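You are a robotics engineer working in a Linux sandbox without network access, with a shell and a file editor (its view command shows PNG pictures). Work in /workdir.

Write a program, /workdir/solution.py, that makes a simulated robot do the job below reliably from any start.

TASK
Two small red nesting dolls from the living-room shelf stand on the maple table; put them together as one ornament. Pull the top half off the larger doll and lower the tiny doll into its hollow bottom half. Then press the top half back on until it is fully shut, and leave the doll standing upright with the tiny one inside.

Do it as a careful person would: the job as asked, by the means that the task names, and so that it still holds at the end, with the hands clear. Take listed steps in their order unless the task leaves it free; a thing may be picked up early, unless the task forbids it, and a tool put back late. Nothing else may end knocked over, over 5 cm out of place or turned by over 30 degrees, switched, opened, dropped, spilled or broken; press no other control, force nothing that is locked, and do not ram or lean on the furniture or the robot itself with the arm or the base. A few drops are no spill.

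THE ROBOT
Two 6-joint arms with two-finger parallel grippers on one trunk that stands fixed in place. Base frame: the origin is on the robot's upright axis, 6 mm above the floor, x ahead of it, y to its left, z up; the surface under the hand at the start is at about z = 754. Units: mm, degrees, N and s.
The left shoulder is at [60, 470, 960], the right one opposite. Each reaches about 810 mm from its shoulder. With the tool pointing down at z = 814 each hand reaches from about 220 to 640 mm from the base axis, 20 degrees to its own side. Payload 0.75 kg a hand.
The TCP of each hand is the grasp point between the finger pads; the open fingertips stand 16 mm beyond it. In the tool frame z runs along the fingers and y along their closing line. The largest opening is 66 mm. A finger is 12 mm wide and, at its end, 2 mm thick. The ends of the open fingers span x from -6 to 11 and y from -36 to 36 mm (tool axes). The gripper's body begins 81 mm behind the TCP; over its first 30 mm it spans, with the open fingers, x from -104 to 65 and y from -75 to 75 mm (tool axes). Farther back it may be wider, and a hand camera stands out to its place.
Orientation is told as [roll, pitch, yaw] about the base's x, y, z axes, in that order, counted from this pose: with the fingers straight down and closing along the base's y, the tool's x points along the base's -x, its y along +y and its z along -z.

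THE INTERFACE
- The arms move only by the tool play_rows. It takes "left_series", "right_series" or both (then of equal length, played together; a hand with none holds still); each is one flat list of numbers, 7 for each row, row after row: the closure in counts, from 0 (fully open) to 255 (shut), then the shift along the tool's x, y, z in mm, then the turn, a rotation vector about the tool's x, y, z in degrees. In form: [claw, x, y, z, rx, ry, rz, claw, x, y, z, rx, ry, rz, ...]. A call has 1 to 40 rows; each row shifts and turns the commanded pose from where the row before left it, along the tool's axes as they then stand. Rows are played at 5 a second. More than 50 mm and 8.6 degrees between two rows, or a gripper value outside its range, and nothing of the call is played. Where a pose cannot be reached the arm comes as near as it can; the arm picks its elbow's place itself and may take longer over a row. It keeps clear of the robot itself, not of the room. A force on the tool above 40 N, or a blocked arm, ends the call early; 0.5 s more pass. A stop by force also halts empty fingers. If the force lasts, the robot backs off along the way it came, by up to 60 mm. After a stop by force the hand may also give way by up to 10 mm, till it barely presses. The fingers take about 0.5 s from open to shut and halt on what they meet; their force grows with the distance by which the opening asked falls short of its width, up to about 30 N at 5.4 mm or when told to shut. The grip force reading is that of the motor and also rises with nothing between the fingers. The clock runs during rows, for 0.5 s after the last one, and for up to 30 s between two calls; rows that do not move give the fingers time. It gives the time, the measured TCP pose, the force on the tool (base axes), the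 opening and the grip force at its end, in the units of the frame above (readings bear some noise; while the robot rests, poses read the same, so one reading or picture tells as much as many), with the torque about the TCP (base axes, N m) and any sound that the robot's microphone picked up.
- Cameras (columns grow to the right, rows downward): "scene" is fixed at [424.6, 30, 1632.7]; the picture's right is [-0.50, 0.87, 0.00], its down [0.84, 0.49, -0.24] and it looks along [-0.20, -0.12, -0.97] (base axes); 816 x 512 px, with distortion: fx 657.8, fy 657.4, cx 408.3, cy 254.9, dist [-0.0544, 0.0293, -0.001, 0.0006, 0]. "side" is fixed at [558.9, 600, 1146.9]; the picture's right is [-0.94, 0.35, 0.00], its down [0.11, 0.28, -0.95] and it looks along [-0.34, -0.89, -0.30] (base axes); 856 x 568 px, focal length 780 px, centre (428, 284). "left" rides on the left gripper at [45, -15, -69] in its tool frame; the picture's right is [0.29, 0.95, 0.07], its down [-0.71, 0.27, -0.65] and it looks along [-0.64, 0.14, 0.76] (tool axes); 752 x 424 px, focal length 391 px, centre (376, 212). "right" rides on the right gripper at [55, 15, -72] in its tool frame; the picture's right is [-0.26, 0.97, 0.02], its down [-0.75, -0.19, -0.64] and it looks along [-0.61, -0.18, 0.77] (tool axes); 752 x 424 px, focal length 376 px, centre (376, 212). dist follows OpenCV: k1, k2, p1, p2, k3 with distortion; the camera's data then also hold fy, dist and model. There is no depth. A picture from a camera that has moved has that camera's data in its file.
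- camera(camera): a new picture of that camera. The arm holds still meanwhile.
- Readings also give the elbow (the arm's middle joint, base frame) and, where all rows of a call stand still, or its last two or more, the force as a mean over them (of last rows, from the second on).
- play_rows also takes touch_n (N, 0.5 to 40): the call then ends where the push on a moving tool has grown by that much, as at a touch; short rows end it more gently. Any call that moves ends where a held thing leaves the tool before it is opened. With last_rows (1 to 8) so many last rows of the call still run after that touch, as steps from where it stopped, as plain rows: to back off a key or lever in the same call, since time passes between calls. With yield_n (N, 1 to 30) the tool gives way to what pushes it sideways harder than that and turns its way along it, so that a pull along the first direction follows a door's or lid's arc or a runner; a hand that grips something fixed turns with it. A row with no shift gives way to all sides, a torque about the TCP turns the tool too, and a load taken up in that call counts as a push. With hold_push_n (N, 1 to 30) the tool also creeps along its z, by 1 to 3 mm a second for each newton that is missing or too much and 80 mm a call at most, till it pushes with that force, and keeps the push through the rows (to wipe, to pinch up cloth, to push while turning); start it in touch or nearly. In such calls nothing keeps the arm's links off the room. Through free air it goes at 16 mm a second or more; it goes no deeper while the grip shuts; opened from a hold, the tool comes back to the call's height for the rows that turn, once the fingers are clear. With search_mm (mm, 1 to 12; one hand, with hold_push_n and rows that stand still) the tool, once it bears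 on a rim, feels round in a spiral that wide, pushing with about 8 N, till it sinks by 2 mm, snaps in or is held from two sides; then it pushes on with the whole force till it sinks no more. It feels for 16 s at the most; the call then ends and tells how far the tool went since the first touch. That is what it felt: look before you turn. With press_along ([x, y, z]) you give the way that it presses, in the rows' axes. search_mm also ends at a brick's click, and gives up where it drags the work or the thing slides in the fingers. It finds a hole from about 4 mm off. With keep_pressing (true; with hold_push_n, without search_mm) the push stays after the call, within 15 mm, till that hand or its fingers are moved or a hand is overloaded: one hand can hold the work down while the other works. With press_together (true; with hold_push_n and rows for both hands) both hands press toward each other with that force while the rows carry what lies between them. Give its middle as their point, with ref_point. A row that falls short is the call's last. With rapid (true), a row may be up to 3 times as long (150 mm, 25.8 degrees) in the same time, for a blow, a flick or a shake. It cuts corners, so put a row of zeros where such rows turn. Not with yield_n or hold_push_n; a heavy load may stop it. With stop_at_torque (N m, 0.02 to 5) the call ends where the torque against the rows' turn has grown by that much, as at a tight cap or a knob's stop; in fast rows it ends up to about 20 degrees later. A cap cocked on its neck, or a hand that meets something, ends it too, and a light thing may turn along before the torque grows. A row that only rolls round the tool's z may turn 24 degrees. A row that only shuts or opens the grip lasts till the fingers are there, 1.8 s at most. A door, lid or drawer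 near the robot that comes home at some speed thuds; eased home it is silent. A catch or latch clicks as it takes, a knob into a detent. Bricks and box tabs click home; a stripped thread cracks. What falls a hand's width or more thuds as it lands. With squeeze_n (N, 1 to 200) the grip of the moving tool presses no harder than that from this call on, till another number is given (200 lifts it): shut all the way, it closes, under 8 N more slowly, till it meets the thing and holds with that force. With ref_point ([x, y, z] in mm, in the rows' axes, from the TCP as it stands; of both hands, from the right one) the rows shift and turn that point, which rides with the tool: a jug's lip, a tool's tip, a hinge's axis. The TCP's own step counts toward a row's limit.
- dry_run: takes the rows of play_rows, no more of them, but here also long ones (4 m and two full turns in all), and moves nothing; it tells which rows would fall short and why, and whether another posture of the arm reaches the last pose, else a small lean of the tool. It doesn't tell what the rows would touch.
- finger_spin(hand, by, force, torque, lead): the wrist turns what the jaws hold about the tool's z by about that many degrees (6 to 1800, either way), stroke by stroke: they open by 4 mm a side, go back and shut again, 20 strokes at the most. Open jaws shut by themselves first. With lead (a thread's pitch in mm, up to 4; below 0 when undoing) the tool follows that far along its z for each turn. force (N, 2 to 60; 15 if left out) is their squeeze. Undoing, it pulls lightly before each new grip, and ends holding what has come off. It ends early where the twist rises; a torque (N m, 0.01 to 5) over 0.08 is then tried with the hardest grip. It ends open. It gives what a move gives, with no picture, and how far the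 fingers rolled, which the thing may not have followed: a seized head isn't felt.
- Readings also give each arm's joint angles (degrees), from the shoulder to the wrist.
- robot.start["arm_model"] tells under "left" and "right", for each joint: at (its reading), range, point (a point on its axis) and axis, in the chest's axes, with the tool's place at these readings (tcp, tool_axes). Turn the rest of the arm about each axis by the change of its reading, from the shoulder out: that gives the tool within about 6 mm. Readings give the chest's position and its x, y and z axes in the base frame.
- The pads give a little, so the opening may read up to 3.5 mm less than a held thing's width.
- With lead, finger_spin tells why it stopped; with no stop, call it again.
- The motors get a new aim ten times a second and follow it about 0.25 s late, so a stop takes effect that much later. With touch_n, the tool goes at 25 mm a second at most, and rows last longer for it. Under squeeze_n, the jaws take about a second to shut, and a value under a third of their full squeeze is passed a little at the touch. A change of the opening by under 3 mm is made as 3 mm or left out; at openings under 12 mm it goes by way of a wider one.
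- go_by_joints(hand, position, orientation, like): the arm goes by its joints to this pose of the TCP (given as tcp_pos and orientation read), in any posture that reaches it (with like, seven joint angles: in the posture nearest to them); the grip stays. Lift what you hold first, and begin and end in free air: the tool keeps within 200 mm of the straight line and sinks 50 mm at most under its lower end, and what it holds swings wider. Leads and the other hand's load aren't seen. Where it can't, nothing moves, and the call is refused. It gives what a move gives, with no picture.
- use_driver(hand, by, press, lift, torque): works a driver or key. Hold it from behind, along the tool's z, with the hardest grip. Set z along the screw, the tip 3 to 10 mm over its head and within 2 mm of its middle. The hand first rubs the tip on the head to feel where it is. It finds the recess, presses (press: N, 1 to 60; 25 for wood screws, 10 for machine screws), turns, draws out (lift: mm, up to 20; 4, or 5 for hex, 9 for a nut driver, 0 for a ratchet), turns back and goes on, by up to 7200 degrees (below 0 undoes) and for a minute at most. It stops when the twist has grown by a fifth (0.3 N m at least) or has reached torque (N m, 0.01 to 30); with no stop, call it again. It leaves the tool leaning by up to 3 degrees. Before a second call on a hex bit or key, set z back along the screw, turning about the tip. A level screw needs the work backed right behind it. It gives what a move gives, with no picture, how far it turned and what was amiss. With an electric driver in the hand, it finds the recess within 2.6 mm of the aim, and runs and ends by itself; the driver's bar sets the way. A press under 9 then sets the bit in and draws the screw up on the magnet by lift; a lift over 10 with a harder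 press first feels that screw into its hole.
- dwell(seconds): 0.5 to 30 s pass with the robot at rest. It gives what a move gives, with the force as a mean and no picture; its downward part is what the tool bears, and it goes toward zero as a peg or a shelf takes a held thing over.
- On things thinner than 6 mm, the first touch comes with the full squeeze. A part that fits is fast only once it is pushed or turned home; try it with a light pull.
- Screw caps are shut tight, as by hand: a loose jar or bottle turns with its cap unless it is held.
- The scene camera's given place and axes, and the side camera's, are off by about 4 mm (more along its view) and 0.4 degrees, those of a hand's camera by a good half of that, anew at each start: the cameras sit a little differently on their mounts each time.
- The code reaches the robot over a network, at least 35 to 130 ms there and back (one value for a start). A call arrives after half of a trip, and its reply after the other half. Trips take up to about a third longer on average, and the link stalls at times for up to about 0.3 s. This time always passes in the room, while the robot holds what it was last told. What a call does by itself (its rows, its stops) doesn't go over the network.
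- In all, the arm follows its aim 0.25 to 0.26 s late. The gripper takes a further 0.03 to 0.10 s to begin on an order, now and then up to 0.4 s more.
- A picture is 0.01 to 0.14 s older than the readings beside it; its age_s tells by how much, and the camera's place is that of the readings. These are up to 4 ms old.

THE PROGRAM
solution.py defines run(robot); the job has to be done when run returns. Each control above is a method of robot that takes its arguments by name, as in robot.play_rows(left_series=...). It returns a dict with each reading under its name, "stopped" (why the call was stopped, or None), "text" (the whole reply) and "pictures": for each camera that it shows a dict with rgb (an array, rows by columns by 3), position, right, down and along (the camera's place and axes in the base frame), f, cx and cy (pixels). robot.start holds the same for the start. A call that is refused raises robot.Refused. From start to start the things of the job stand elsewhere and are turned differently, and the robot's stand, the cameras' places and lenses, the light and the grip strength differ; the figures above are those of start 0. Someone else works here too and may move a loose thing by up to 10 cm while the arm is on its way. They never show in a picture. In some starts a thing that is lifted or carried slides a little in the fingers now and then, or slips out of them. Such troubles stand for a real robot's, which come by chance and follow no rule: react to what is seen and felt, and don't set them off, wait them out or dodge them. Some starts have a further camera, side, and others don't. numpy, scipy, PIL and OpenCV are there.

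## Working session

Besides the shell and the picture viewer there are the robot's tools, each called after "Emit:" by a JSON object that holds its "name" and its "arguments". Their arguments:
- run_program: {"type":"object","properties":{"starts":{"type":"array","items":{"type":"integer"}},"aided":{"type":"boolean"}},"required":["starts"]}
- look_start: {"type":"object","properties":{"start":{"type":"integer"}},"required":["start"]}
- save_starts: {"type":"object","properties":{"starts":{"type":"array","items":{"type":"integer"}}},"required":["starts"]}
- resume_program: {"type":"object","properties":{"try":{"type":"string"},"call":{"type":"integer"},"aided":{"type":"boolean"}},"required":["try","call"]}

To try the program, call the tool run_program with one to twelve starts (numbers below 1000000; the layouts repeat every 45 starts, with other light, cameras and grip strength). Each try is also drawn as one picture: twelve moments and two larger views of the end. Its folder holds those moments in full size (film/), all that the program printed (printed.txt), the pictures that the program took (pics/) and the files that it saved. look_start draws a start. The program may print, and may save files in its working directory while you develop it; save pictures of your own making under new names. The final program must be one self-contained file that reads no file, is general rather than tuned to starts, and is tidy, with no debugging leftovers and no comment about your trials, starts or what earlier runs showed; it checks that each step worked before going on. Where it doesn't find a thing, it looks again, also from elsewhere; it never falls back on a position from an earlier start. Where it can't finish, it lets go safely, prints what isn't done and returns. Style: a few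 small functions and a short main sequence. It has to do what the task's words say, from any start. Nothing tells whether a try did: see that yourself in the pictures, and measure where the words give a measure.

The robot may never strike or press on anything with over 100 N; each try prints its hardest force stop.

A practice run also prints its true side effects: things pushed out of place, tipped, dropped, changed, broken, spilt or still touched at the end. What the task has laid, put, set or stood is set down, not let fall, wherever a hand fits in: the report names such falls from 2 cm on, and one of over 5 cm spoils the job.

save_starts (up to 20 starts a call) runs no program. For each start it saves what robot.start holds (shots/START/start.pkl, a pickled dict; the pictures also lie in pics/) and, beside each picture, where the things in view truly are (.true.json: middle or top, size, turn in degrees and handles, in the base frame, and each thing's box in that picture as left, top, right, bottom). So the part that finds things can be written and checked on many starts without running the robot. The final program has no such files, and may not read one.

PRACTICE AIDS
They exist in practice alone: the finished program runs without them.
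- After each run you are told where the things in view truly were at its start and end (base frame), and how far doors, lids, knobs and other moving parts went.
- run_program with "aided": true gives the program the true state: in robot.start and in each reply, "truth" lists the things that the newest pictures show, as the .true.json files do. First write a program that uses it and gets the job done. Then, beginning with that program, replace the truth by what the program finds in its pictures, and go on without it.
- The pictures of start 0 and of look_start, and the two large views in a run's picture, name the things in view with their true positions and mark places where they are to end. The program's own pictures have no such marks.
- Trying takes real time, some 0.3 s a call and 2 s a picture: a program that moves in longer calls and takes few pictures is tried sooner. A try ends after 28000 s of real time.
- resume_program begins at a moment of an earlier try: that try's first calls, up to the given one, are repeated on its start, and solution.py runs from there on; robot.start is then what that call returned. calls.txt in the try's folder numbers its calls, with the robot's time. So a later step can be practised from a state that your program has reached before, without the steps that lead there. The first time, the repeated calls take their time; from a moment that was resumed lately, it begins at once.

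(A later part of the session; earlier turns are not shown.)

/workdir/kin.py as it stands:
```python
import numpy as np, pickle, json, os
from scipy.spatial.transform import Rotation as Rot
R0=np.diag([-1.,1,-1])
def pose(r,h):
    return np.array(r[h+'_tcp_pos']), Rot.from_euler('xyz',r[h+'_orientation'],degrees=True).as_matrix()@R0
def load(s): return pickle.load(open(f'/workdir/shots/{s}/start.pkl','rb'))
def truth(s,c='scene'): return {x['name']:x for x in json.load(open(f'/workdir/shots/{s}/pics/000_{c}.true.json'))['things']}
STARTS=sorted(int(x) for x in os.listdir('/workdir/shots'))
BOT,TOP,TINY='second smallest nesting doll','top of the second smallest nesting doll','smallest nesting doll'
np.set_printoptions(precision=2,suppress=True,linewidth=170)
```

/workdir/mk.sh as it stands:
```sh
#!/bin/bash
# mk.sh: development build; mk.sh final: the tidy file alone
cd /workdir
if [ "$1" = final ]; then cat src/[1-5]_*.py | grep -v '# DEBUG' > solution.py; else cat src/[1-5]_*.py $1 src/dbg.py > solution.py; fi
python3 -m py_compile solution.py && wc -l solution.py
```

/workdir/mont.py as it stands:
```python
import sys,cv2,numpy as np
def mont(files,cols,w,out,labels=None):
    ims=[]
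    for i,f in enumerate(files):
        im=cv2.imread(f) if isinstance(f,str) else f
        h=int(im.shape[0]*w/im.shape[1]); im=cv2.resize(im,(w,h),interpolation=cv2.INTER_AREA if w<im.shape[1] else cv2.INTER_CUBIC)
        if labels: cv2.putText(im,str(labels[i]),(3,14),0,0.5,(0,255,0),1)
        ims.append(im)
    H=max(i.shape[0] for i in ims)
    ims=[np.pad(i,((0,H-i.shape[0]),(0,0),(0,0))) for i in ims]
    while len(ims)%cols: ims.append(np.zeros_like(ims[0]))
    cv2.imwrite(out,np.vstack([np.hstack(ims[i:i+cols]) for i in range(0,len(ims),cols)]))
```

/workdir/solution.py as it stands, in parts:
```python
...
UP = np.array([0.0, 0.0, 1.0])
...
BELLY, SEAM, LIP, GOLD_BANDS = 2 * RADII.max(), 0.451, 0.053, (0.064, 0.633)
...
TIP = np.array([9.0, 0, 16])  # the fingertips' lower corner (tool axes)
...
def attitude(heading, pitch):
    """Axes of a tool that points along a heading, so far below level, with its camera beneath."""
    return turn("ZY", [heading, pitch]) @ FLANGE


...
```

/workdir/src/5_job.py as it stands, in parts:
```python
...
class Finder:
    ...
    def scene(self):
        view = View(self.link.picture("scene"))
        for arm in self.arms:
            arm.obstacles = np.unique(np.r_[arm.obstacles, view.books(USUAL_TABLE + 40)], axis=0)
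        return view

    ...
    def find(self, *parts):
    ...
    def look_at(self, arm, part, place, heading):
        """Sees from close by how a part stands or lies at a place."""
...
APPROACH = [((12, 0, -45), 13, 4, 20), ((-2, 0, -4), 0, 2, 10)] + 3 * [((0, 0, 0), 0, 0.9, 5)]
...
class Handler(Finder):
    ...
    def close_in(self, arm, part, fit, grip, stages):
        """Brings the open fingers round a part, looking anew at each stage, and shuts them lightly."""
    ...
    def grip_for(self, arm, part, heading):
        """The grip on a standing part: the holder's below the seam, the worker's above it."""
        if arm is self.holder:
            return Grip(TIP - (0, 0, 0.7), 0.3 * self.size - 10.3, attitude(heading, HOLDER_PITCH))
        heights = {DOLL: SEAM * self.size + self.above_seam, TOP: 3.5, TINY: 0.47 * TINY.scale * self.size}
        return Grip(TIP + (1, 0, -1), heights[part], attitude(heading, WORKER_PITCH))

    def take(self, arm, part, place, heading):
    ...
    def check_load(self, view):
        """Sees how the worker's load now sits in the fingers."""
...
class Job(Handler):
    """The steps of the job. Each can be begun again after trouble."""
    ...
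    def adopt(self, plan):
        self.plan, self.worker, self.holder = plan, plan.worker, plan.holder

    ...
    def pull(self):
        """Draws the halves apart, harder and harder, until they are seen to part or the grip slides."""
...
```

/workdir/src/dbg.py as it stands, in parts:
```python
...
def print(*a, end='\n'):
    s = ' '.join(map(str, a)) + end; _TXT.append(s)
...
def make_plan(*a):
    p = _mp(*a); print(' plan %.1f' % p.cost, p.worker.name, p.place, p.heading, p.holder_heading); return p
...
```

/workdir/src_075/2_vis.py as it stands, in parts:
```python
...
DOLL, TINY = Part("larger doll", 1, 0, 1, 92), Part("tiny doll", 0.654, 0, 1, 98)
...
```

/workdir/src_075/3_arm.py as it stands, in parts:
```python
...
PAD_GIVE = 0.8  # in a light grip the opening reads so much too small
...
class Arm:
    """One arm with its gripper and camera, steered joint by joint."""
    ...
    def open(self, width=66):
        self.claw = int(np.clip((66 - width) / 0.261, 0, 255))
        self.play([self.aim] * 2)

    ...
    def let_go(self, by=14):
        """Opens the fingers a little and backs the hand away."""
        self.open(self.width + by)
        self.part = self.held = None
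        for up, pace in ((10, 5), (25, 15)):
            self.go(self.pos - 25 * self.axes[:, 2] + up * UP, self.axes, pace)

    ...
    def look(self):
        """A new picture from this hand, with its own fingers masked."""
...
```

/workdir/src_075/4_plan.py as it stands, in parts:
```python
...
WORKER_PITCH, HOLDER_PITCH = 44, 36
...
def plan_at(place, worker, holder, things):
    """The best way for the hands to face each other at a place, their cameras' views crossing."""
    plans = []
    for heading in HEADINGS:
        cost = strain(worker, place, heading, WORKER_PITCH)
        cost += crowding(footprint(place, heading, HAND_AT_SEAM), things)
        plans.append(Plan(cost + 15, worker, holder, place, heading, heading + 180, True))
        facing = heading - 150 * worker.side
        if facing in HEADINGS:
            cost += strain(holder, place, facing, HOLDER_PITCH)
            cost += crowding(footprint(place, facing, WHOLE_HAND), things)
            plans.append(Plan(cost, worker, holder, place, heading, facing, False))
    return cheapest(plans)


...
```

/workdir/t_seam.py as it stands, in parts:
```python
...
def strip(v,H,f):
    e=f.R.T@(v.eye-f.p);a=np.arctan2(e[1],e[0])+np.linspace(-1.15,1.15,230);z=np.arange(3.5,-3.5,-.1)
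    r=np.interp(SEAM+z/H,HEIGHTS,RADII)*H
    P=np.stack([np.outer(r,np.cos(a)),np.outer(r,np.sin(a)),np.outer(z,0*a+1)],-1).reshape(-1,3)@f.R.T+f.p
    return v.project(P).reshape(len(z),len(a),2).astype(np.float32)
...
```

Emit:
{"name": "run_program", "arguments": {"starts": [119,125,126,127,128,129,130,131,132,133,134,135], "aided": true}}

```text
start 119: the program ran to its end; ended at 224 s after 181 calls; force stops 0; side effects: none; picture: runs/077_start119/film.png
truly, at the start (base frame, mm): second smallest nesting doll middle [446.0, -14.0, 769.0], turned 68.0 degrees; smallest nesting doll middle [372.0, -61.0, 773.0], turned 170.0 degrees; top of the second smallest nesting doll middle [446.0, -14.0, 795.0], turned 68.0 degrees; poetry book middle [586.0, -360.0, 789.0], turned 90.0 degrees; travel book middle [586.0, -360.0, 768.0], turned 102.0 degrees
truly, at the end (base frame, mm): second smallest nesting doll middle [448.0, -19.0, 769.0], turned 61.0 degrees; smallest nesting doll middle [449.0, -20.0, 777.0], turned 167.0 degrees; top of the second smallest nesting doll middle [448.0, -19.0, 795.0], turned 68.0 degrees; poetry book middle [586.0, -360.0, 789.0], turned 90.0 degrees; travel book middle [586.0, -360.0, 768.0], turned 102.0 degrees; tumbler middle [648.0, 311.0, 802.0], turned 114.0 degrees
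pop 74.3; snap 189.3; Done: the doll stands shut, with the tiny one inside.

start 125: the program ran to its end; ended at 258 s after 216 calls; force stops 0; side effects: none; picture: runs/077_start125/film.png
truly, at the start (base frame, mm): second smallest nesting doll middle [431.0, 22.0, 768.0], turned 102.0 degrees; smallest nesting doll middle [566.0, -51.0, 772.0], turned 7.0 degrees; top of the second smallest nesting doll middle [431.0, 22.0, 792.0], turned 102.0 degrees; tumbler middle [553.0, 380.0, 800.0], turned 144.0 degrees; tea timer middle [712.0, 229.0, 817.0], turned 44.0 degrees
truly, at the end (base frame, mm): second smallest nesting doll middle [434.0, 21.0, 768.0], turned 100.0 degrees; smallest nesting doll middle [435.0, 22.0, 775.0], turned 8.0 degrees; poetry book middle [570.0, -320.0, 787.0], turned 62.0 degrees; tumbler middle [553.0, 380.0, 800.0], turned 144.0 degrees; travel book middle [570.0, -320.0, 766.0], turned 75.0 degrees; top of the second smallest nesting doll middle [434.0, 21.0, 792.0], turned 99.0 degrees; mug middle [621.0, 461.0, 802.0], turned 169.0 degrees; mug middle [572.0, 555.0, 802.0], turned -154.0 degrees
pop 68.8; Trouble: the right camera does not show the tiny doll where it should be; snap 221.6; Done: the doll stands shut, with the tiny one inside.

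start 126: the program ran to its end; ended at 216 s after 182 calls; force stops 0; side effects: none; picture: runs/077_start126/film.png
truly, at the start (base frame, mm): second smallest nesting doll middle [448.0, 138.0, 769.0], turned 101.0 degrees; smallest nesting doll middle [528.0, 13.0, 773.0], turned -7.0 degrees; top of the second smallest nesting doll middle [448.0, 138.0, 794.0], turned 101.0 degrees; poetry book middle [622.0, -121.0, 788.0], turned 63.0 degrees; travel book middle [622.0, -122.0, 767.0], turned 76.0 degrees; tea timer middle [673.0, 293.0, 818.0], turned 53.0 degrees; tumbler middle [603.0, 444.0, 801.0], turned 57.0 degrees
truly, at the end (base frame, mm): second smallest nesting doll middle [449.0, 137.0, 769.0], turned 103.0 degrees; smallest nesting doll middle [449.0, 138.0, 777.0], turned 28.0 degrees; top of the second smallest nesting doll middle [449.0, 137.0, 794.0], turned 106.0 degrees; tumbler middle [603.0, 444.0, 801.0], turned 57.0 degrees; poetry book middle [622.0, -121.0, 788.0], turned 63.0 degrees; tea timer middle [673.0, 293.0, 818.0], turned 53.0 degrees; travel book middle [622.0, -122.0, 767.0], turned 76.0 degrees
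pop 53.3; snap 185.8; Done: the doll stands shut, with the tiny one inside.

start 127: the program ran to its end; ended at 253 s after 202 calls; force stops 0; side effects: none; picture: runs/077_start127/film.png
truly, at the start (base frame, mm): second smallest nesting doll middle [484.0, 90.0, 769.0], turned 88.0 degrees; smallest nesting doll middle [487.0, -65.0, 773.0], turned -89.0 degrees; top of the second smallest nesting doll middle [484.0, 90.0, 796.0], turned 88.0 degrees; tumbler middle [555.0, 390.0, 800.0], turned 142.0 degrees; tea timer middle [706.0, 267.0, 817.0], turned 98.0 degrees
truly, at the end (base frame, mm): second smallest nesting doll middle [487.0, 90.0, 769.0], turned 84.0 degrees; smallest nesting doll middle [485.0, 91.0, 777.0], turned -94.0 degrees; top of the second smallest nesting doll middle [487.0, 90.0, 796.0], turned 88.0 degrees; tumbler middle [555.0, 390.0, 800.0], turned 142.0 degrees; poetry book middle [632.0, -238.0, 787.0], turned 41.0 degrees; travel book middle [632.0, -238.0, 766.0], turned 54.0 degrees; tea timer middle [706.0, 267.0, 817.0], turned 98.0 degrees
pop 71.0; snap 222.9; Done: the doll stands shut, with the tiny one inside.

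start 128: the program ran to its end; ended at 233 s after 197 calls; force stops 0; side effects: none; picture: runs/077_start128/film.png
truly, at the start (base frame, mm): second smallest nesting doll middle [519.0, 63.0, 779.0], turned 84.0 degrees; smallest nesting doll middle [397.0, -38.0, 783.0], turned -52.0 degrees; top of the second smallest nesting doll middle [519.0, 63.0, 806.0], turned 84.0 degrees; poetry book middle [665.0, -246.0, 798.0], turned 82.0 degrees; travel book middle [665.0, -246.0, 777.0], turned 95.0 degrees
truly, at the end (base frame, mm): second smallest nesting doll middle [517.0, 58.0, 779.0], turned 82.0 degrees; smallest nesting doll middle [519.0, 57.0, 788.0], turned -13.0 degrees; top of the second smallest nesting doll middle [517.0, 58.0, 806.0], turned 84.0 degrees; tumbler middle [626.0, 349.0, 811.0], turned 129.0 degrees; poetry book middle [665.0, -246.0, 798.0], turned 82.0 degrees; travel book middle [665.0, -246.0, 777.0], turned 95.0 degrees
pop 81.0; snap 200.1; Done: the doll stands shut, with the tiny one inside.

start 129: the program ran to its end; ended at 322 s after 238 calls; force stops 0; side effects: none; picture: runs/077_start129/film.png
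truly, at the start (base frame, mm): second smallest nesting doll middle [423.0, 1.0, 775.0], turned 106.0 degrees; smallest nesting doll middle [380.0, 9.0, 780.0], turned 28.0 degrees; top of the second smallest nesting doll middle [423.0, 1.0, 802.0], turned 106.0 degrees; tumbler middle [551.0, 258.0, 807.0], turned 97.0 degrees; poetry book middle [582.0, -264.0, 794.0], turned 99.0 degrees; tea timer middle [675.0, 108.0, 824.0], turned 139.0 degrees; travel book middle [582.0, -264.0, 773.0], turned 112.0 degrees
truly, at the end (base frame, mm): second smallest nesting doll middle [431.0, 2.0, 775.0], turned 98.0 degrees; smallest nesting doll middle [431.0, 1.0, 784.0], turned 26.0 degrees; tumbler middle [551.0, 258.0, 807.0], turned 97.0 degrees; poetry book middle [582.0, -264.0, 794.0], turned 99.0 degrees; travel book middle [582.0, -264.0, 773.0], turned 112.0 degrees; top of the second smallest nesting doll middle [431.0, 2.0, 802.0], turned 95.0 degrees; mug middle [586.0, 426.0, 809.0], turned -149.0 degrees; mug middle [573.0, 568.0, 809.0], turned -167.0 degrees; tea timer middle [675.0, 108.0, 824.0], turned 139.0 degrees
pop 73.8; Trouble: the right camera does not show the tiny doll where it should be; snap 274.3; Done: the doll stands shut, with the tiny one inside.

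start 130: the program ran to its end; ended at 792 s after 560 calls; force stops 0; side effects: none; picture: runs/077_start130/film.png
truly, at the start (base frame, mm): second smallest nesting doll middle [443.0, 40.0, 766.0], turned 77.0 degrees; smallest nesting doll middle [323.0, -89.0, 770.0], turned 34.0 degrees; top of the second smallest nesting doll middle [443.0, 40.0, 792.0], turned 77.0 degrees
truly, at the end (base frame, mm): second smallest nesting doll middle [416.0, -27.0, 766.0], turned -75.0 degrees; smallest nesting doll middle [465.0, -51.0, 762.0], turned 3.0 degrees; top of the second smallest nesting doll middle [365.0, -107.0, 768.0], turned -122.0 degrees; tumbler middle [505.0, 374.0, 799.0], turned 101.0 degrees; tea timer middle [648.0, 194.0, 815.0], turned 51.0 degrees; poetry book middle [673.0, -304.0, 786.0], turned 103.0 degrees; mug middle [602.0, 518.0, 800.0], turned 168.0 degrees; travel book middle [673.0, -304.0, 765.0], turned 116.0 degrees; teaspoon middle [671.0, 387.0, 760.0], turned 120.0 degrees
and): the held thing left the tool; Trouble: the left hand cannot get to [454.0   8.0 803.0]; Trouble: the bottom half had fallen over; Trouble: the top half is nowhere to be seen; Trouble: the top half is nowhere to be seen; Trouble: the top half had fallen over; Trouble: the top half is not where it was; Trouble: the top half is not where it was; Trouble: the top half had fallen over; Not done: the top is not shut.

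start 131: the program ran to its end; ended at 254 s after 189 calls; force stops 0; side effects: none; picture: runs/077_start131/film.png
truly, at the start (base frame, mm): second smallest nesting doll middle [500.0, -28.0, 776.0], turned 92.0 degrees; smallest nesting doll middle [504.0, -209.0, 780.0], turned -12.0 degrees; top of the second smallest nesting doll middle [500.0, -28.0, 802.0], turned 92.0 degrees; poetry book middle [623.0, -300.0, 796.0], turned 35.0 degrees; travel book middle [623.0, -301.0, 775.0], turned 48.0 degrees; tumbler middle [670.0, 273.0, 809.0], turned 125.0 degrees
truly, at the end (base frame, mm): second smallest nesting doll middle [500.0, -31.0, 776.0], turned 89.0 degrees; smallest nesting doll middle [498.0, -32.0, 784.0], turned 28.0 degrees; top of the second smallest nesting doll middle [500.0, -31.0, 802.0], turned 97.0 degrees; poetry book middle [623.0, -300.0, 796.0], turned 35.0 degrees; travel book middle [623.0, -301.0, 775.0], turned 48.0 degrees; tumbler middle [670.0, 273.0, 809.0], turned 125.0 degrees; mug middle [679.0, 395.0, 810.0], turned 141.0 degrees
pop 63.7; Trouble: the right camera does not show the tiny doll where it should be; snap 219.9; Done: the doll stands shut, with the tiny one inside.

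start 132: the program ran to its end; ended at 218 s after 182 calls; force stops 0; side effects: none; picture: runs/077_start132/film.png
truly, at the start (base frame, mm): second smallest nesting doll middle [473.0, 44.0, 777.0], turned 70.0 degrees; smallest nesting doll middle [341.0, 25.0, 781.0], turned -109.0 degrees; top of the second smallest nesting doll middle [473.0, 44.0, 802.0], turned 70.0 degrees; poetry book middle [615.0, -314.0, 796.0], turned 32.0 degrees; travel book middle [615.0, -314.0, 775.0], turned 45.0 degrees; tumbler middle [648.0, 382.0, 809.0], turned 144.0 degrees; tea timer middle [725.0, 185.0, 826.0], turned 86.0 degrees; mug middle [666.0, 492.0, 811.0], turned 156.0 degrees
truly, at the end (base frame, mm): second smallest nesting doll middle [472.0, 46.0, 777.0], turned 80.0 degrees; smallest nesting doll middle [472.0, 46.0, 784.0], turned -90.0 degrees; top of the second smallest nesting doll middle [472.0, 46.0, 802.0], turned 71.0 degrees; poetry book middle [615.0, -314.0, 796.0], turned 32.0 degrees; travel book middle [615.0, -314.0, 775.0], turned 45.0 degrees; tumbler middle [648.0, 382.0, 809.0], turned 144.0 degrees
pop 65.6; snap 188.2; Done: the doll stands shut, with the tiny one inside.

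start 133: the program ran to its end; ended at 276 s after 219 calls; force stops 0; side effects: none; picture: runs/077_start133/film.png
truly, at the start (base frame, mm): second smallest nesting doll middle [445.0, 18.0, 769.0], turned 88.0 degrees; smallest nesting doll middle [485.0, -65.0, 773.0], turned 37.0 degrees; top of the second smallest nesting doll middle [445.0, 18.0, 794.0], turned 88.0 degrees; tea timer middle [674.0, 206.0, 819.0], turned 40.0 degrees; poetry book middle [628.0, -328.0, 789.0], turned 63.0 degrees; travel book middle [628.0, -328.0, 768.0], turned 76.0 degrees
truly, at the end (base frame, mm): second smallest nesting doll middle [443.0, 22.0, 769.0], turned 94.0 degrees; smallest nesting doll middle [444.0, 22.0, 777.0], turned 53.0 degrees; top of the second smallest nesting doll middle [443.0, 22.0, 794.0], turned 94.0 degrees; poetry book middle [628.0, -328.0, 789.0], turned 63.0 degrees; travel book middle [628.0, -328.0, 768.0], turned 76.0 degrees; tea timer middle [674.0, 206.0, 819.0], turned 40.0 degrees
Trouble: the left camera does not show the larger doll where it should be; pop 137.2; snap 246.6; Done: the doll stands shut, with the tiny one inside.

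start 134: the program ran to its end; ended at 225 s after 172 calls; force stops 0; side effects: none; picture: runs/077_start134/film.png
truly, at the start (base frame, mm): second smallest nesting doll middle [476.0, 67.0, 766.0], turned 108.0 degrees; smallest nesting doll middle [497.0, -44.0, 770.0], turned 145.0 degrees; top of the second smallest nesting doll middle [476.0, 67.0, 791.0], turned 108.0 degrees; tumbler middle [600.0, 348.0, 798.0], turned 114.0 degrees; tea timer middle [702.0, 238.0, 815.0], turned 49.0 degrees
truly, at the end (base frame, mm): second smallest nesting doll middle [477.0, 63.0, 766.0], turned 107.0 degrees; smallest nesting doll middle [479.0, 64.0, 773.0], turned 145.0 degrees; top of the second smallest nesting doll middle [477.0, 63.0, 791.0], turned 104.0 degrees; tumbler middle [600.0, 348.0, 798.0], turned 114.0 degrees; poetry book middle [618.0, -273.0, 785.0], turned 83.0 degrees; travel book middle [618.0, -273.0, 764.0], turned 96.0 degrees; tea timer middle [702.0, 238.0, 815.0], turned 49.0 degrees
pop 66.5; snap 190.8; Done: the doll stands shut, with the tiny one inside.

start 135: the program ran to its end; ended at 218 s after 185 calls; force stops 0; side effects: none; picture: runs/077_start135/film.png
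truly, at the start (base frame, mm): second smallest nesting doll middle [480.0, -5.0, 769.0], turned 69.0 degrees; smallest nesting doll middle [337.0, -116.0, 774.0], turned 68.0 degrees; top of the second smallest nesting doll middle [480.0, -5.0, 797.0], turned 69.0 degrees; poetry book middle [628.0, -303.0, 787.0], turned 65.0 degrees; travel book middle [628.0, -303.0, 766.0], turned 77.0 degrees; tumbler middle [672.0, 242.0, 800.0], turned 128.0 degrees; tea timer middle [745.0, 92.0, 817.0], turned 78.0 degrees
truly, at the end (base frame, mm): second smallest nesting doll middle [476.0, -5.0, 769.0], turned 59.0 degrees; smallest nesting doll middle [476.0, -6.0, 778.0], turned 37.0 degrees; poetry book middle [628.0, -303.0, 787.0], turned 65.0 degrees; top of the second smallest nesting doll middle [476.0, -5.0, 797.0], turned 66.0 degrees; travel book middle [628.0, -303.0, 766.0], turned 77.0 degrees; tumbler middle [672.0, 242.0, 800.0], turned 128.0 degrees
pop 65.8; snap 188.1; Done: the doll stands shut, with the tiny one inside.
```

```bash
cd /workdir && ./L 77.130 | grep -B8 -A22 -m1 Trouble | cut -c1-170; echo; ./L 77.133 | grep -B3 -A3 -m1 Trouble | cut -c1-170;  grep -B8 -m1 Trouble runs/077_start133/log.txt | sed 's/lead \[[^]]*\]//; s/  */ /g'
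```

```text
 survey [511 -4 23] top [510 -4]
 > take right top half [510.6 -4.0 760.0] 80
 light top half -0.6
 took H 54.9 w 29.6 bias [3.7 1.4 -13.4]
 > bring 24
 > carry [453.7 -0.0 749.9] 80 44.8
 H [16.5 -32.5 12.3] [-1 0] 0.33 0.51 W [20.0 -41.2 14.1] [5 -1] 0.90 0.65 = [19.7 -42.7 14.4] sec[442,37,770]/11 sma[442,40,778]/11 top[461,-3,815]/1
 > hover 21 2.5
Trouble: neither hand sees the top half at the bottom half
 > recover
 survey
 > set_down [481.9 -37.0 760.0] 80
 > carry [485.6 -35.6 746.6] 80 48
Trouble: stopped in row 1 (left hand): the held thing left the tool; the commanded pose is now the measured one
 > recover
 survey
 > set_down [385.0 70.9 760.0] 35
 > carry [388.6 72.3 746.6] 35 48
 > find top half
 survey [398 60 21] [448 -54 13] top [397 60]
 > take right top half [397.8 60.5 760.0] 30
 light top half -0.9
 took H 54.9 w 29.2 bias [-5.8 13.4 -5.5]
 > carry [418.9 -14.6 754.5] 80 48
 > take left bottom half [436.9 40.9 760.0] -70
 > stand_up bottom half
 lying 8.2 left 0 66 azimuth -85.73220955128129
Trouble: the left hand cannot get to [454.0 8.0 803.0]
 > recover
 > find top half
 survey [412 -17 22] [448 -55 13] top [412 -17]

 light larger doll -1.1
 took H 51.7 w 27.3 bias [14.7 -7.6 1.5]
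 > take left larger doll [437.5 22.6 760.0] -70
Trouble: the left camera does not show the larger doll where it should be
 > recover
 > find tiny doll larger doll
 survey [475 -61 16] [437 24 24] tin [475 -60] lar [437 24]
 . l 56.2 [410.6 97.2 856.5] w 47.1 F [-3 2 4]
 . l 59.8 [427.0 58.5 796.9] w 47.1 F [ 1 -2 6]
 . pic 12 sec[445, 20, 769]/0 sma[485, -65, 773]/0 top[445, 20, 794]/0
 . fit larger doll 0.74 [438.9 13.7 752.4] moved [-0.8 -7.0 5.7] tilt [ 0.2 -0.5] H 51.7
 . l 63.7 [436.0 22.0 777.0] w 47.1 F [-7 8 8]
 . pic 13 sec[445, 20, 769]/0 sma[485, -65, 773]/0 top[445, 20, 794]/0
 . fit larger doll 0.39 [443.2 12.5 754.9] moved [ 4.2 -1.2 2.6] tilt [-1.4 -2.8] H 51.7
 . fit larger doll 0.39 [443.2 12.5 754.9] moved [ 4.2 -1.2 2.6] tilt [-1.4 -2.8] H 51.7
Trouble: the left camera does not show the larger doll where it should be
```

```bash
cd /workdir && grep -E 'pic|^ >|Trouble|sink|head|took' runs/077_start130/log.txt | sed 's/  */ /g; s/, /,/g' | sed -n '18,70p' | cut -c1-110
```

```text
 . pic 13 sec[441,42,768]/1 sma[323,-89,770]/0 top[441,42,793]/1
 took H 54.9 w 28.8 bias [ 6.4 -0.0 -6.6]
 . pic 14 sec[442,37,769]/13 sma[323,-89,770]/0 top[444,43,795]/13
 . pic 15 sec[442,37,769]/13 sma[323,-89,770]/0 top[444,43,795]/13
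 > pull
 . pic 16 sec[442,37,770]/11 sma[323,-89,770]/0 top[444,43,808]/13
 . pic 17 sec[442,37,770]/11 sma[323,-89,770]/0 top[444,43,808]/13
 . pic 18 sec[442,37,770]/11 sma[323,-89,770]/0 top[444,43,808]/13
 > set_down [514.9 -4.1 760.0] 80
 > carry [512.0 -0.6 747.9] 80 48
 . pic 19 sec[442,37,770]/11 sma[323,-89,770]/0 top[520,-12,816]/6
 > find tiny doll
 . pic 20 sec[442,37,770]/11 sma[323,-89,770]/0 top[522,-7,768]/0
 > take right tiny doll [316.0 -86.5 760.0] 80
 . pic 21 sec[442,37,770]/11 sma[323,-89,770]/0 top[522,-7,768]/0
 . pic 22 sec[442,37,770]/11 sma[323,-89,770]/0 top[522,-7,768]/0
 . pic 23 sec[442,37,770]/11 sma[323,-89,770]/0 top[522,-7,768]/0
 . pic 24 sec[442,37,770]/11 sma[323,-89,770]/0 top[522,-7,768]/0
 took H 54.9 w 17.8 bias [ -7.2 -1.5 -14.5]
 > bring 18
 > carry [453.8 3.0 750.8] 80 44.8
 . pic 25 sec[442,37,770]/11 sma[458,-3,814]/1 top[522,-7,768]/0
 . pic 26 sec[442,37,770]/11 sma[458,-3,814]/1 top[522,-7,768]/0
 > hover 8 1.5
 . pic 27 sec[442,37,770]/11 sma[441,43,818]/2 top[522,-7,768]/0
 . pic 28 sec[442,37,770]/11 sma[441,44,819]/2 top[522,-7,768]/0
 . pic 29 sec[442,37,770]/11 sma[444,40,806]/0 top[522,-7,768]/0
 . pic 30 sec[442,37,770]/11 sma[444,40,806]/0 top[522,-7,768]/0
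 sink room 10.5 short -1.3
 . pic 31 sec[442,37,770]/11 sma[443,40,787]/1 top[522,-7,768]/0
 . pic 32 sec[442,37,770]/11 sma[442,40,778]/11 top[522,-7,768]/0
 head 0.09
 > find top half
 . pic 33 sec[442,37,770]/11 sma[442,40,778]/11 top[522,-7,768]/0
 > take right top half [510.6 -4.0 760.0] 80
 . pic 34 sec[442,37,770]/11 sma[442,40,778]/11 top[522,-7,768]/0
 . pic 35 sec[442,37,770]/11 sma[442,40,778]/11 top[522,-7,768]/0
 . pic 36 sec[442,37,770]/11 sma[442,40,778]/11 top[522,-7,768]/0
 . pic 37 sec[442,37,770]/11 sma[442,40,778]/11 top[522,-7,768]/0
 took H 54.9 w 29.6 bias [ 3.7 1.4 -13.4]
 > bring 24
 > carry [453.7 -0.0 749.9] 80 44.8
 . pic 38 sec[442,37,770]/11 sma[442,40,778]/11 top[461,-3,815]/1
 . pic 39 sec[442,37,770]/11 sma[442,40,778]/11 top[461,-3,815]/1
 > hover 21 2.5
 . pic 40 sec[450,18,778]/22 sma[448,23,787]/18 top[440,39,822]/2
 . pic 41 sec[459,-24,770]/103 sma[462,-41,764]/110 top[440,39,822]/2
Trouble: neither hand sees the top half at the bottom half
 > recover
 . pic 42 sec[457,-13,768]/76 sma[462,-50,762]/97 top[440,39,822]/2
 > set_down [481.9 -37.0 760.0] 80
 > carry [485.6 -35.6 746.6] 80 48
Trouble: stopped in row 1 (left hand): the held thing left the tool; the commanded pose is now the measured on
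```

```bash
cd /workdir && ./L 77.130 'take left' 34 | cut -c1-130; python3 ov.py 77.130@12,13,14,17 77.133@12,13
```

```text
 > take left larger doll [436.9 40.9 760.0] -70
 . l 36.5 [271.4 103.6 1074.3] w 66.0 F [6 -9 7]
 . l 41.9 [407.9 116.7 857.0] w 66.0 F [-2 1 4]
 . pic 10 sec[441,42,768]/0 sma[323,-89,770]/0 top[441,42,793]/0
 . fit larger doll 0.60 [439.9 42.5 748.9] moved [2.9 1.6 -11.1] tilt [-0.1 -0.1] H 54.9
 . l 43.4 [407.5 117.1 855.9] w 49.0 F [-8 5 2]
 . l 47.3 [427.1 81.7 798.4] w 49.0 F [-1 1 5]
 . pic 11 sec[441,42,768]/0 sma[323,-89,770]/0 top[441,42,793]/0
 . fit larger doll 0.76 [440.5 40.5 751.8] moved [0.6 -2.0 2.9] tilt [-0.1 -1.0] H 54.9
 . l 50.8 [437.3 48.0 778.2] w 49.0 F [-9 8 8]
 . pic 12 sec[441,42,768]/0 sma[323,-89,770]/0 top[441,42,793]/0
 . fit larger doll 0.62 [442.9 40.5 753.3] moved [2.4 -0.0 1.5] tilt [0.2 -1.3] H 54.9
 . l 52.0 [440.4 47.8 776.5] w 49.0 F [-4 6 0]
 . l 52.9 [439.9 47.0 776.0] w 49.0 F [-6 6 -3]
 . l 53.9 [441.0 47.2 774.7] w 49.0 F [-10 7 6]
 . l 54.8 [441.2 46.3 776.8] w 49.1 F [5 -6 -2]
 . l 55.8 [439.8 46.4 775.7] w 49.0 F [3 -3 -4]
 . pic 13 sec[441,42,768]/1 sma[323,-89,770]/0 top[441,42,793]/1
 . fit larger doll 0.60 [443.4 40.9 753.4] moved [0.5 0.4 0.2] tilt [1.8 -2.7] H 54.9
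 . l 61.6 [438.7 46.8 775.2] w 33.8 F [5 -3 -3]
 light larger doll 3.1
 HEARD pop 62.6
 . l 62.6 [438.8 48.0 774.0] w 28.8 F [2 -2 1]
 took H 54.9 w 28.8 bias [6.4 -0.0 -6.6]
 . pic 14 sec[442,37,769]/13 sma[323,-89,770]/0 top[444,43,795]/13
 . fit larger doll 0.29 [442.9 36.9 754.3] moved [-0.5 -4.0 0.9] tilt [-3.8 2.8] H 54.9
 . fit larger doll 0.29 [442.9 36.9 754.3] moved [-0.5 -4.0 0.9] tilt [-3.8 2.8] H 54.9
 . pic 15 sec[442,37,769]/13 sma[323,-89,770]/0 top[444,43,795]/13
 . fit top half 0.57 [436.3 52.9 776.2] moved [1.5 8.9 2.7] tilt [-4.7 -0.8] H 54.9
 . held [3.4 -0.8 20.7] [3.0 3.0] 29.8
 > pull
 . l 64.2 [438.9 48.0 774.1] w 28.8 F [2 -1 0]
 . r 65.9 [432.0 41.9 805.9] w 29.6 F [12 14 -11]
 . pic 16 sec[442,37,770]/11 sma[323,-89,770]/0 top[444,43,808]/13
```

View /workdir/pics/m.png

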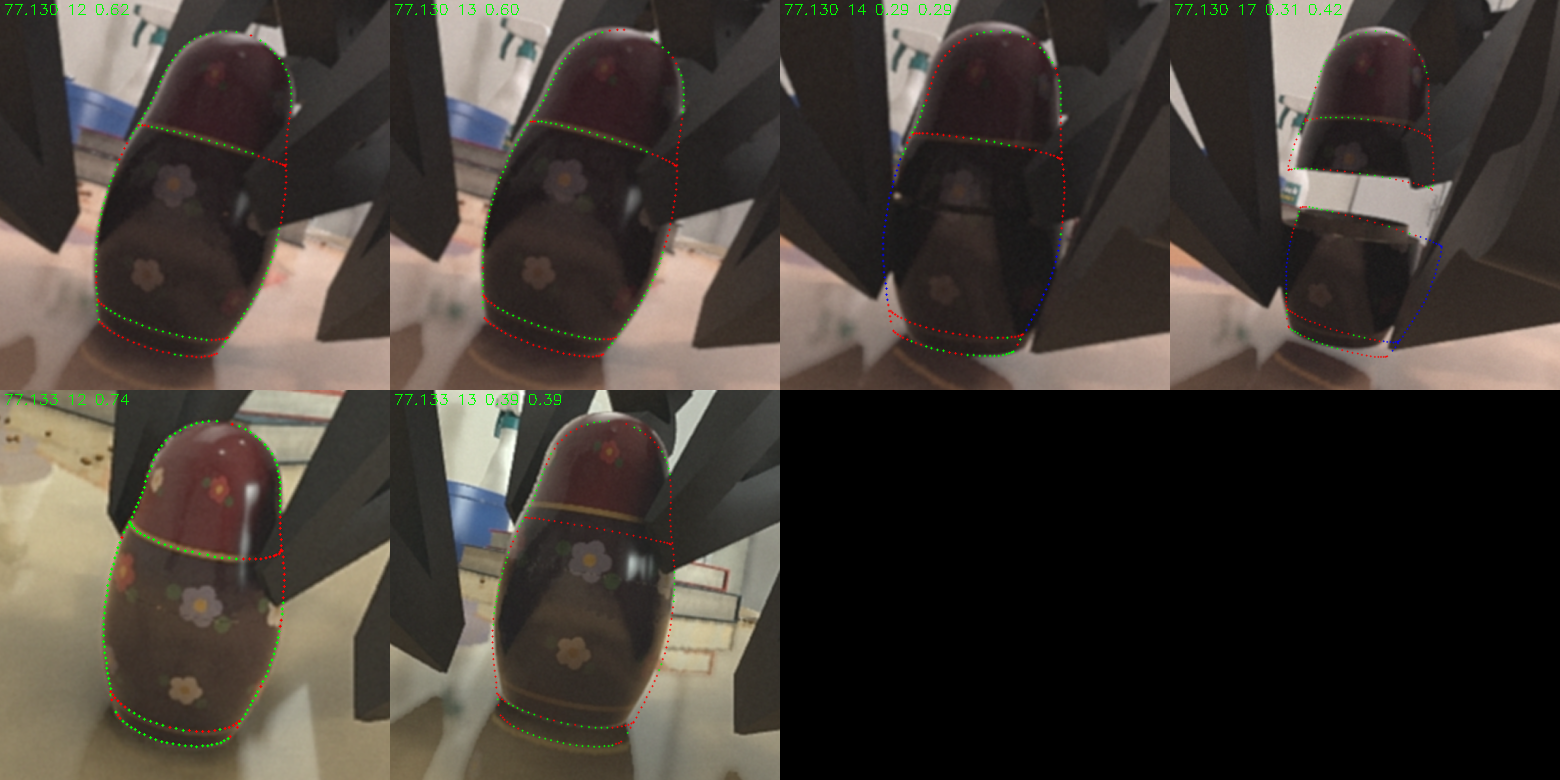

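```bash
cd /workdir && cat > t_h.py <<'EOF'
import re,glob,numpy as np,sys
rows=[]
for f in sorted(glob.glob('runs/0*/log.txt')):
    if int(f[5:8])<int(sys.argv[1]): continue
    T=open(f).read()
    for m in re.finditer(r'light larger doll (-?[\d.]+)\n((?:(?! > take|light).)*?) > pull(.*?)\n    H ([^\n]*)',T,re.S):
        t=re.findall(r'sec\[[^\]]*\]/(\d+)',m.group(2)); s=re.findall(r'fit larger doll ([\d.]+)',m.group(2)); w=re.search(r'H ([\d.]+) w ([\d.]+)',m.group(2))
        t2=re.findall(r'sec\[[^\]]*\]/(\d+)',m.group(4))
        if t and w: rows.append((float(m.group(1)),round(float(w.group(2))-.574*float(w.group(1)),1),int(t[0]),int(t2[0]) if t2 else -1,s[-1] if s else '',f[6:17].replace('_start','.').strip('/l')))
print(len(rows)); print(np.histogram([r[0] for r in rows],np.arange(-3,5.1,.5))[0])
for r in sorted(rows):
    if r[0]>1.2 or r[2]>2 or r[3]>4 or (r[4] and float(r[4])<.45): print(*r,end=' | ')
EOF
python3 t_h.py 46
```

```text
98
[ 0  0  0  4  4 16 44 13  6  4  3  1  1  0  2  0]
-1.5 -2.3 8 8 0.55 60.111 | -1.4 -2.2 14 14 0.55 51.21 | -1.2 -2.0 12 12 0.45 60.21 | -1.1 -1.9 8 8 0.74 51.66 | -0.7 -1.5 8 9 0.69 60.78 | -0.5 -1.9 4 4 0.46 58.97 | 0.0 -1.6 4 3 0.53 77.128 | 0.8 -0.8 9 9 0.48 60.123 | 1.0 -1.6 7 7 0.41 61.112 | 1.1 -1.6 3 3 0.51 46.15 | 1.4 -1.3 1 1 0.63 61.104 | 1.5 -1.2 1 1 0.58 53.29 | 1.6 -1.3 2 2 0.58 76.119 | 1.7 -2.2 5 5 0.58 54.38 | 1.8 -1.0 3 3 0.54 57.91 | 2.0 -1.2 4 4 0.56 61.115 | 2.3 -0.8 2 3 0.67 58.90 | 2.4 0.2 0 2 0.62 54.42 | 2.7 -1.4 3 3 0.56 58.94 | 3.1 -2.7 13 11 0.29 77.130 | 4.1 0.4 5 8 0.56 57.94 | 4.1 0.8 3 5 0.61 57.95 | 
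```

```bash
cd /workdir && cat > t_h2.py <<'EOF'
import re,glob,numpy as np,sys
rows=[]
num=lambda s:np.array(re.findall(r'-?\d+\.\d',s),float)
for f in sorted(glob.glob('runs/0*/log.txt')):
    if int(f[5:8])<46 or int(re.search(r'start(\d+)',f).group(1))%45 in (21,33): continue
    T=open(f).read()
    m=re.search(r'fit larger doll [\d.]+ (\[[^\]]*\])[^\n]*\n +\. ([lr]) [\d.]+ (\[[^\]]*\])[^\n]*\n +light larger doll (-?[\d.]+)\n((?:(?! > take|light).)*?) > pull',T,re.S)
    if not m: continue
    pl=re.findall(r'plan [\d.]+ (\w+) \[.*\] (-?\d+) (-?\d+)',T[:m.start()])[-1]
    h=re.search(r'held (.*)',m.group(5)); H=float(re.search(r'H ([\d.]+) w',m.group(5)).group(1))
    if not h: continue
    h=num(h.group(1)); d=num(m.group(3))-num(m.group(1)); a=np.radians(int(pl[2])); s=1 if pl[0]=='right' else -1
    rows.append((float(m.group(4)),H,(h[0]-9)*.719+(h[2]-16)*.695,(h[0]-9)*.695-(h[2]-16)*.719,d[0]*np.cos(a)+d[1]*np.sin(a),s*(-d[0]*np.sin(a)+d[1]*np.cos(a)),d[2],s,abs(int(pl[1]))))
R=np.array(rows); np.set_printoptions(precision=2,suppress=True,linewidth=150)
print('excess H wheight wdepth hfwd hside hz side heading'); print(R.mean(0)); print(R.std(0)); print(np.corrcoef(R.T)[0]); print(R[R[:,0]>1.2].round(1))
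EOF
python3 t_h2.py
```

```text
excess H wheight wdepth hfwd hside hz side heading
[ 0.51 55.42  2.74  1.69 -6.79 -0.37 22.33  0.74 69.03]
[ 0.91  2.5   1.2   1.84  1.16  1.09  0.99  0.67 18.09]
[ 1.   -0.15 -0.32 -0.41  0.33 -0.27  0.15 -0.02  0.08]
[[ 1.5 53.3  2.8  0.4 -5.7 -0.8 21.9  1.  75. ]
 [ 1.7 58.   3.  -0.3 -4.3 -1.  22.9  1.  65. ]
 [ 2.4 53.8  3.1  1.6 -4.6 -1.2 23.7 -1.  75. ]
 [ 1.8 51.2  2.   0.7 -6.5 -0.6 21.3  1.  75. ]
 [ 4.1 54.   1.1  0.5 -6.3 -1.6 23.1  1.  75. ]
 [ 2.3 59.6  2.9  1.  -4.2 -1.1 24.7 -1.  75. ]
 [ 2.7 53.8  2.2  0.9 -7.5 -1.5 21.6  1.  75. ]
 [ 1.4 54.   2.8  1.  -6.3 -0.6 22.1  1.  75. ]
 [ 1.6 53.1  2.2  2.7 -5.8 -0.4 23.   1.  75. ]
 [ 3.1 54.9 -0.8 -7.3 -7.2 -2.4 21.8  1.  80. ]]
```

```bash
cd /workdir && cat t_plan.py | head -30
```

```text
import kin,time,sys
for f in ('1_head','2_vis','3_arm','4_plan','5_job'): exec(''.join(l for l in open('src/%s.py'%f) if '# DEBUG' not in l))
Arm.calibrate=lambda s:np.zeros(3)
def gap(a,b): return (norm(a[:, None, :2] - b[:, :2], axis=2) - a[:, 2:] - b[:, 2]).min()
for s in (map(int,sys.argv[1:]) if sys.argv[1:] else range(45)):
    class Rb:
        start=kin.load(s)
        def camera(camera): return Rb.start
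    J=Job(Rb);t=kin.truth(s);d,y=[np.r_[t[k]['centre'][:2],760] for k in (kin.BOT,kin.TINY)];t0=time.time();P=make_plan(J.arms,d,y)
    J.adopt(P);J.home=d;J.places={TINY:y,DOLL:P.place,CUP:P.place,TOP:P.place};J.note_halves(True);J.holder.part=CUP;J.worker.part=TOP;J.survey=lambda v:None
    J.set_down=lambda p,h:J.places.update({TOP:p})
    ht=J.put_aside();sp=J.places[TOP];c,h=J.heading_for(TINY,y,P.heading)
    print(s,'%.1f'%P.cost,P.worker.name[0],'' if P.place is d else P.place[:2],P.heading,P.holder_heading,'| top',(sp-d)[:2].astype(int),ht,'%.1f'%J.heading_for(TOP,sp)[0],'gap %d'%gap(footprint(sp,ht,HAND_AT_TABLE),J.others(TOP)),
      '| tiny',(y-d)[:2].astype(int),'%.1f %d'%(J.heading_for(TINY,y)[0],h),'gap %d'%gap(footprint(y,h,HAND_AT_TABLE),J.others(TINY)),'turn %.1f'%plan_in_turn(J.arms,P.place,y,NOTHING).cost)
```

```bash
cd /workdir && cat > t_face.py <<'EOF'
import kin,sys
A=sys.argv[1]
for f in ('1_head','2_vis','3_arm','4_plan','5_job'): exec(''.join(l for l in open('src/%s.py'%f) if '# DEBUG' not in l).replace('heading - 150 *','heading - %s *'%A))
Arm.calibrate=lambda s:np.zeros(3)
out=[]
for s in range(45):
    class Rb:
        start=kin.load(s)
        def camera(camera): return Rb.start
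    J=Job(Rb);J.scene();t=kin.truth(s);d,y=[np.r_[t[k]['centre'][:2],760] for k in (kin.BOT,kin.TINY)];P=make_plan(J.arms,d,y)
    out.append('%.0f%s'%(P.cost,'' if P.place is d else 'M'))
print(A,*out)
EOF
(python3 t_face.py 150 & python3 t_face.py 155; wait; python3 t_face.py 160)
```

```text
155 1 10 2 1 2 1 1 4 2 1 1 1 4 2 1 2 2 1 2 1 2 15 1 2 2 1 1 2 2 1 1 5 2 16 3 1 3 2 2 10M 1 1 1 2 1
150 1 10 2 1 2 1 1 4 1 1 2 1 4 2 1 2 2 1 2 1 2 15 2 2 2 1 1 2 2 1 1 5 2 16 2 1 3 1 2 11M 1 1 1 1 1
160 1 10 2 1 2 1 1 4 2 1 1 1 4 2 1 2 2 1 2 1 2 15 1 2 2 1 1 3 2 1 1 5 1 16 4 1 3 2 2 10M 1 1 1 2 1
```

```bash
cd /workdir && cat > t_clear.py <<'EOF'
from solution import *
from scipy.spatial import ConvexHull
from scipy.optimize import linprog
F=np.array([[-.55,0,16],[9.05,0,16],[-.55,2.6,16],[9.05,2.6,16],[-13.6,1,-20.3],[16.5,1,-20.3],[-13.6,18,-20.3],[16.5,18,-20.3]])
def finger(R,point,h,half,side):
    P=(F+[0,half,0])*[1,side,1]; return (P-point)@R.T+h*UP
def clear(A,B):
    E=np.r_[ConvexHull(A).equations,ConvexHull(B).equations]
    return 2*linprog([0,0,0,1],A_ub=np.c_[E[:,:3],-np.ones(len(E))],b_ub=-E[:,3],bounds=[(None,None)]*4).fun
H=54
import builtins
for hp,hh in ((36,0),(36,-1.5),(32,0),(30,0)):
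  o=[]
  for a in range(120,181,10):
    half=(BELLY*H-1.3)/2
    o.append('%d:%.1f'%(a,min(clear(finger(attitude(0,44),TIP+(1,0,-1),SEAM*H+2.5,half-.3,s),finger(attitude(-a,hp),TIP-(0,0,.7),.3*H-10.3+hh,half,t)) for s in (1,-1) for t in (1,-1))))
  builtins.print(hp,hh,*o)
EOF
python3 t_clear.py
```

```text
36 0 120:-5.3 130:-4.1 140:-3.2 150:-2.5 160:-1.9 170:-1.3 180:-0.2
36 -1.5 120:-4.7 130:-3.6 140:-2.7 150:-2.0 160:-1.4 170:-0.9 180:0.6
32 0 120:-3.7 130:-2.8 140:-2.1 150:-1.5 160:-1.1 170:-0.4 180:1.6
30 0 120:-2.9 130:-2.2 140:-1.6 150:-1.1 160:-0.8 170:0.4 180:2.6
```

```bash
cd /workdir && cat > x_face.py <<'EOF'
def run(robot):
    job = Job(robot); job.find(DOLL, TINY); place = job.places[DOLL]
    job.adopt(make_plan(job.arms, place, job.places[TINY])); plan, w, h = job.plan, job.worker, job.holder
    heading = plan.heading + 5 * w.side
    job.take(w, DOLL, place, heading); job.check_load(w.look())
    print(' X w %.1f %.1f' % (w.tip_height - SEAM * job.size, w.tip_depth))
    fit = job.look_at(h, DOLL, place, heading - 140 * w.side); stages = APPROACH
    for a in (140, 150, 160, 170, 180):
        o = []
        for deeper in (0, 2.5):
            g = job.grip_for(h, DOLL, heading - a * w.side)
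            g = g._replace(point=g.point - deeper * attitude(0, HOLDER_PITCH)[0])
            try: fit = job.close_in(h, DOLL, fit, g, stages)
            except Trouble: o.append('T'); continue
            stages = APPROACH[2:]; h.load = fit
            o.append('%.1f (d%.1f h%.1f s%.2f)' % (h.width + PAD_GIVE - BELLY * job.size, h.tip_depth, h.tip_height - g.height, fit.score))
        print(' X', a, *o)
    h.let_go()
EOF
./mk.sh x_face.py
```

```text
1400 solution.py
```

Emit:
{"name": "run_program", "arguments": {"starts": [130,94,95,133], "aided": true}}

```text
start 130: the program ran to its end; ended at 142 s after 118 calls; force stops 0; side effects: nesting doll/cap is still touched; picture: runs/078_start130/film.png
truly, at the start (base frame, mm): second smallest nesting doll middle [443.0, 40.0, 766.0], turned 77.0 degrees; smallest nesting doll middle [323.0, -89.0, 770.0], turned 34.0 degrees; top of the second smallest nesting doll middle [443.0, 40.0, 792.0], turned 77.0 degrees
truly, at the end (base frame, mm): second smallest nesting doll middle [447.0, 41.0, 767.0], turned 88.0 degrees; smallest nesting doll middle [323.0, -89.0, 770.0], turned 34.0 degrees; top of the second smallest nesting doll middle [447.0, 42.0, 795.0], turned 76.0 degrees; tea timer middle [648.0, 194.0, 815.0], turned 51.0 degrees; tumbler middle [505.0, 374.0, 799.0], turned 101.0 degrees; teaspoon middle [671.0, 387.0, 760.0], turned 120.0 degrees; poetry book middle [673.0, -304.0, 786.0], turned 103.0 degrees; travel book middle [673.0, -304.0, 765.0], turned 116.0 degrees; sugar bowl lid middle [780.0, 351.0, 829.0], turned 94.0 degrees; sugar bowl middle [780.0, 351.0, 785.0], turned 94.0 degrees; wooden tray middle [878.0, 47.0, 784.0], turned 94.0 degrees
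pop 51.8

start 94: the program ran to its end; ended at 156 s after 112 calls; force stops 0; side effects: nesting doll/cap is still touched; picture: runs/078_start94/film.png
truly, at the start (base frame, mm): second smallest nesting doll middle [442.0, 8.0, 766.0], turned 79.0 degrees; smallest nesting doll middle [458.0, -85.0, 770.0], turned -151.0 degrees; top of the second smallest nesting doll middle [442.0, 8.0, 791.0], turned 79.0 degrees; tea timer middle [671.0, 129.0, 815.0], turned 90.0 degrees; tumbler middle [660.0, 329.0, 798.0], turned 32.0 degrees
truly, at the end (base frame, mm): second smallest nesting doll middle [446.0, 8.0, 766.0], turned 89.0 degrees; smallest nesting doll middle [458.0, -85.0, 770.0], turned -151.0 degrees; top of the second smallest nesting doll middle [446.0, 8.0, 793.0], turned 78.0 degrees; tea timer middle [671.0, 129.0, 815.0], turned 90.0 degrees; tumbler middle [660.0, 329.0, 798.0], turned 32.0 degrees; poetry book middle [620.0, -387.0, 785.0], turned 89.0 degrees; travel book middle [620.0, -387.0, 764.0], turned 102.0 degrees; wooden tray middle [872.0, -69.0, 783.0], turned 85.0 degrees; mug middle [662.0, 426.0, 800.0], turned -150.0 degrees
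pop 58.8

start 95: the program ran to its end; ended at 154 s after 115 calls; force stops 0; side effects: nesting doll/cap is still touched; picture: runs/078_start95/film.png
truly, at the start (base frame, mm): second smallest nesting doll middle [446.0, 92.0, 780.0], turned 103.0 degrees; smallest nesting doll middle [366.0, 51.0, 785.0], turned 51.0 degrees; top of the second smallest nesting doll middle [446.0, 92.0, 808.0], turned 103.0 degrees; tea timer middle [637.0, 326.0, 828.0], turned 46.0 degrees; tumbler middle [628.0, 419.0, 811.0], turned 40.0 degrees; mug middle [581.0, 539.0, 813.0], turned -163.0 degrees; poetry book middle [632.0, -234.0, 798.0], turned 49.0 degrees; travel book middle [632.0, -234.0, 777.0], turned 62.0 degrees; mug middle [497.0, 659.0, 813.0], turned -173.0 degrees; sugar bowl lid middle [790.0, 432.0, 841.0], turned 88.0 degrees; teaspoon middle [709.0, 502.0, 772.0], turned 91.0 degrees; sugar bowl middle [790.0, 432.0, 798.0], turned 88.0 degrees
truly, at the end (base frame, mm): second smallest nesting doll middle [444.0, 93.0, 781.0], turned 104.0 degrees; smallest nesting doll middle [366.0, 51.0, 785.0], turned 51.0 degrees; top of the second smallest nesting doll middle [444.0, 93.0, 809.0], turned 103.0 degrees; tea timer middle [637.0, 326.0, 828.0], turned 46.0 degrees; tumbler middle [628.0, 419.0, 811.0], turned 40.0 degrees; poetry book middle [632.0, -234.0, 798.0], turned 49.0 degrees; travel book middle [632.0, -234.0, 777.0], turned 62.0 degrees; mug middle [581.0, 539.0, 813.0], turned -163.0 degrees; sugar bowl lid middle [790.0, 432.0, 841.0], turned 88.0 degrees

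start 133: the program ran to its end; ended at 222 s after 178 calls; force stops 0; side effects: nesting doll/cap is still touched; picture: runs/078_start133/film.png
truly, at the start (base frame, mm): second smallest nesting doll middle [445.0, 18.0, 769.0], turned 88.0 degrees; smallest nesting doll middle [485.0, -65.0, 773.0], turned 37.0 degrees; top of the second smallest nesting doll middle [445.0, 18.0, 794.0], turned 88.0 degrees; tea timer middle [674.0, 206.0, 819.0], turned 40.0 degrees; poetry book middle [628.0, -328.0, 789.0], turned 63.0 degrees; travel book middle [628.0, -328.0, 768.0], turned 76.0 degrees
truly, at the end (base frame, mm): second smallest nesting doll middle [449.0, 6.0, 770.0], turned 77.0 degrees; smallest nesting doll middle [485.0, -65.0, 773.0], turned 37.0 degrees; top of the second smallest nesting doll middle [448.0, 4.0, 794.0], turned 81.0 degrees; tea timer middle [674.0, 206.0, 819.0], turned 40.0 degrees; poetry book middle [628.0, -328.0, 789.0], turned 63.0 degrees; travel book middle [628.0, -328.0, 768.0], turned 76.0 degrees; teaspoon middle [732.0, 343.0, 763.0], turned 62.0 degrees; sugar bowl lid middle [816.0, 292.0, 832.0], turned 70.0 degrees; sugar bowl middle [816.0, 292.0, 789.0], turned 70.0 degrees
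```

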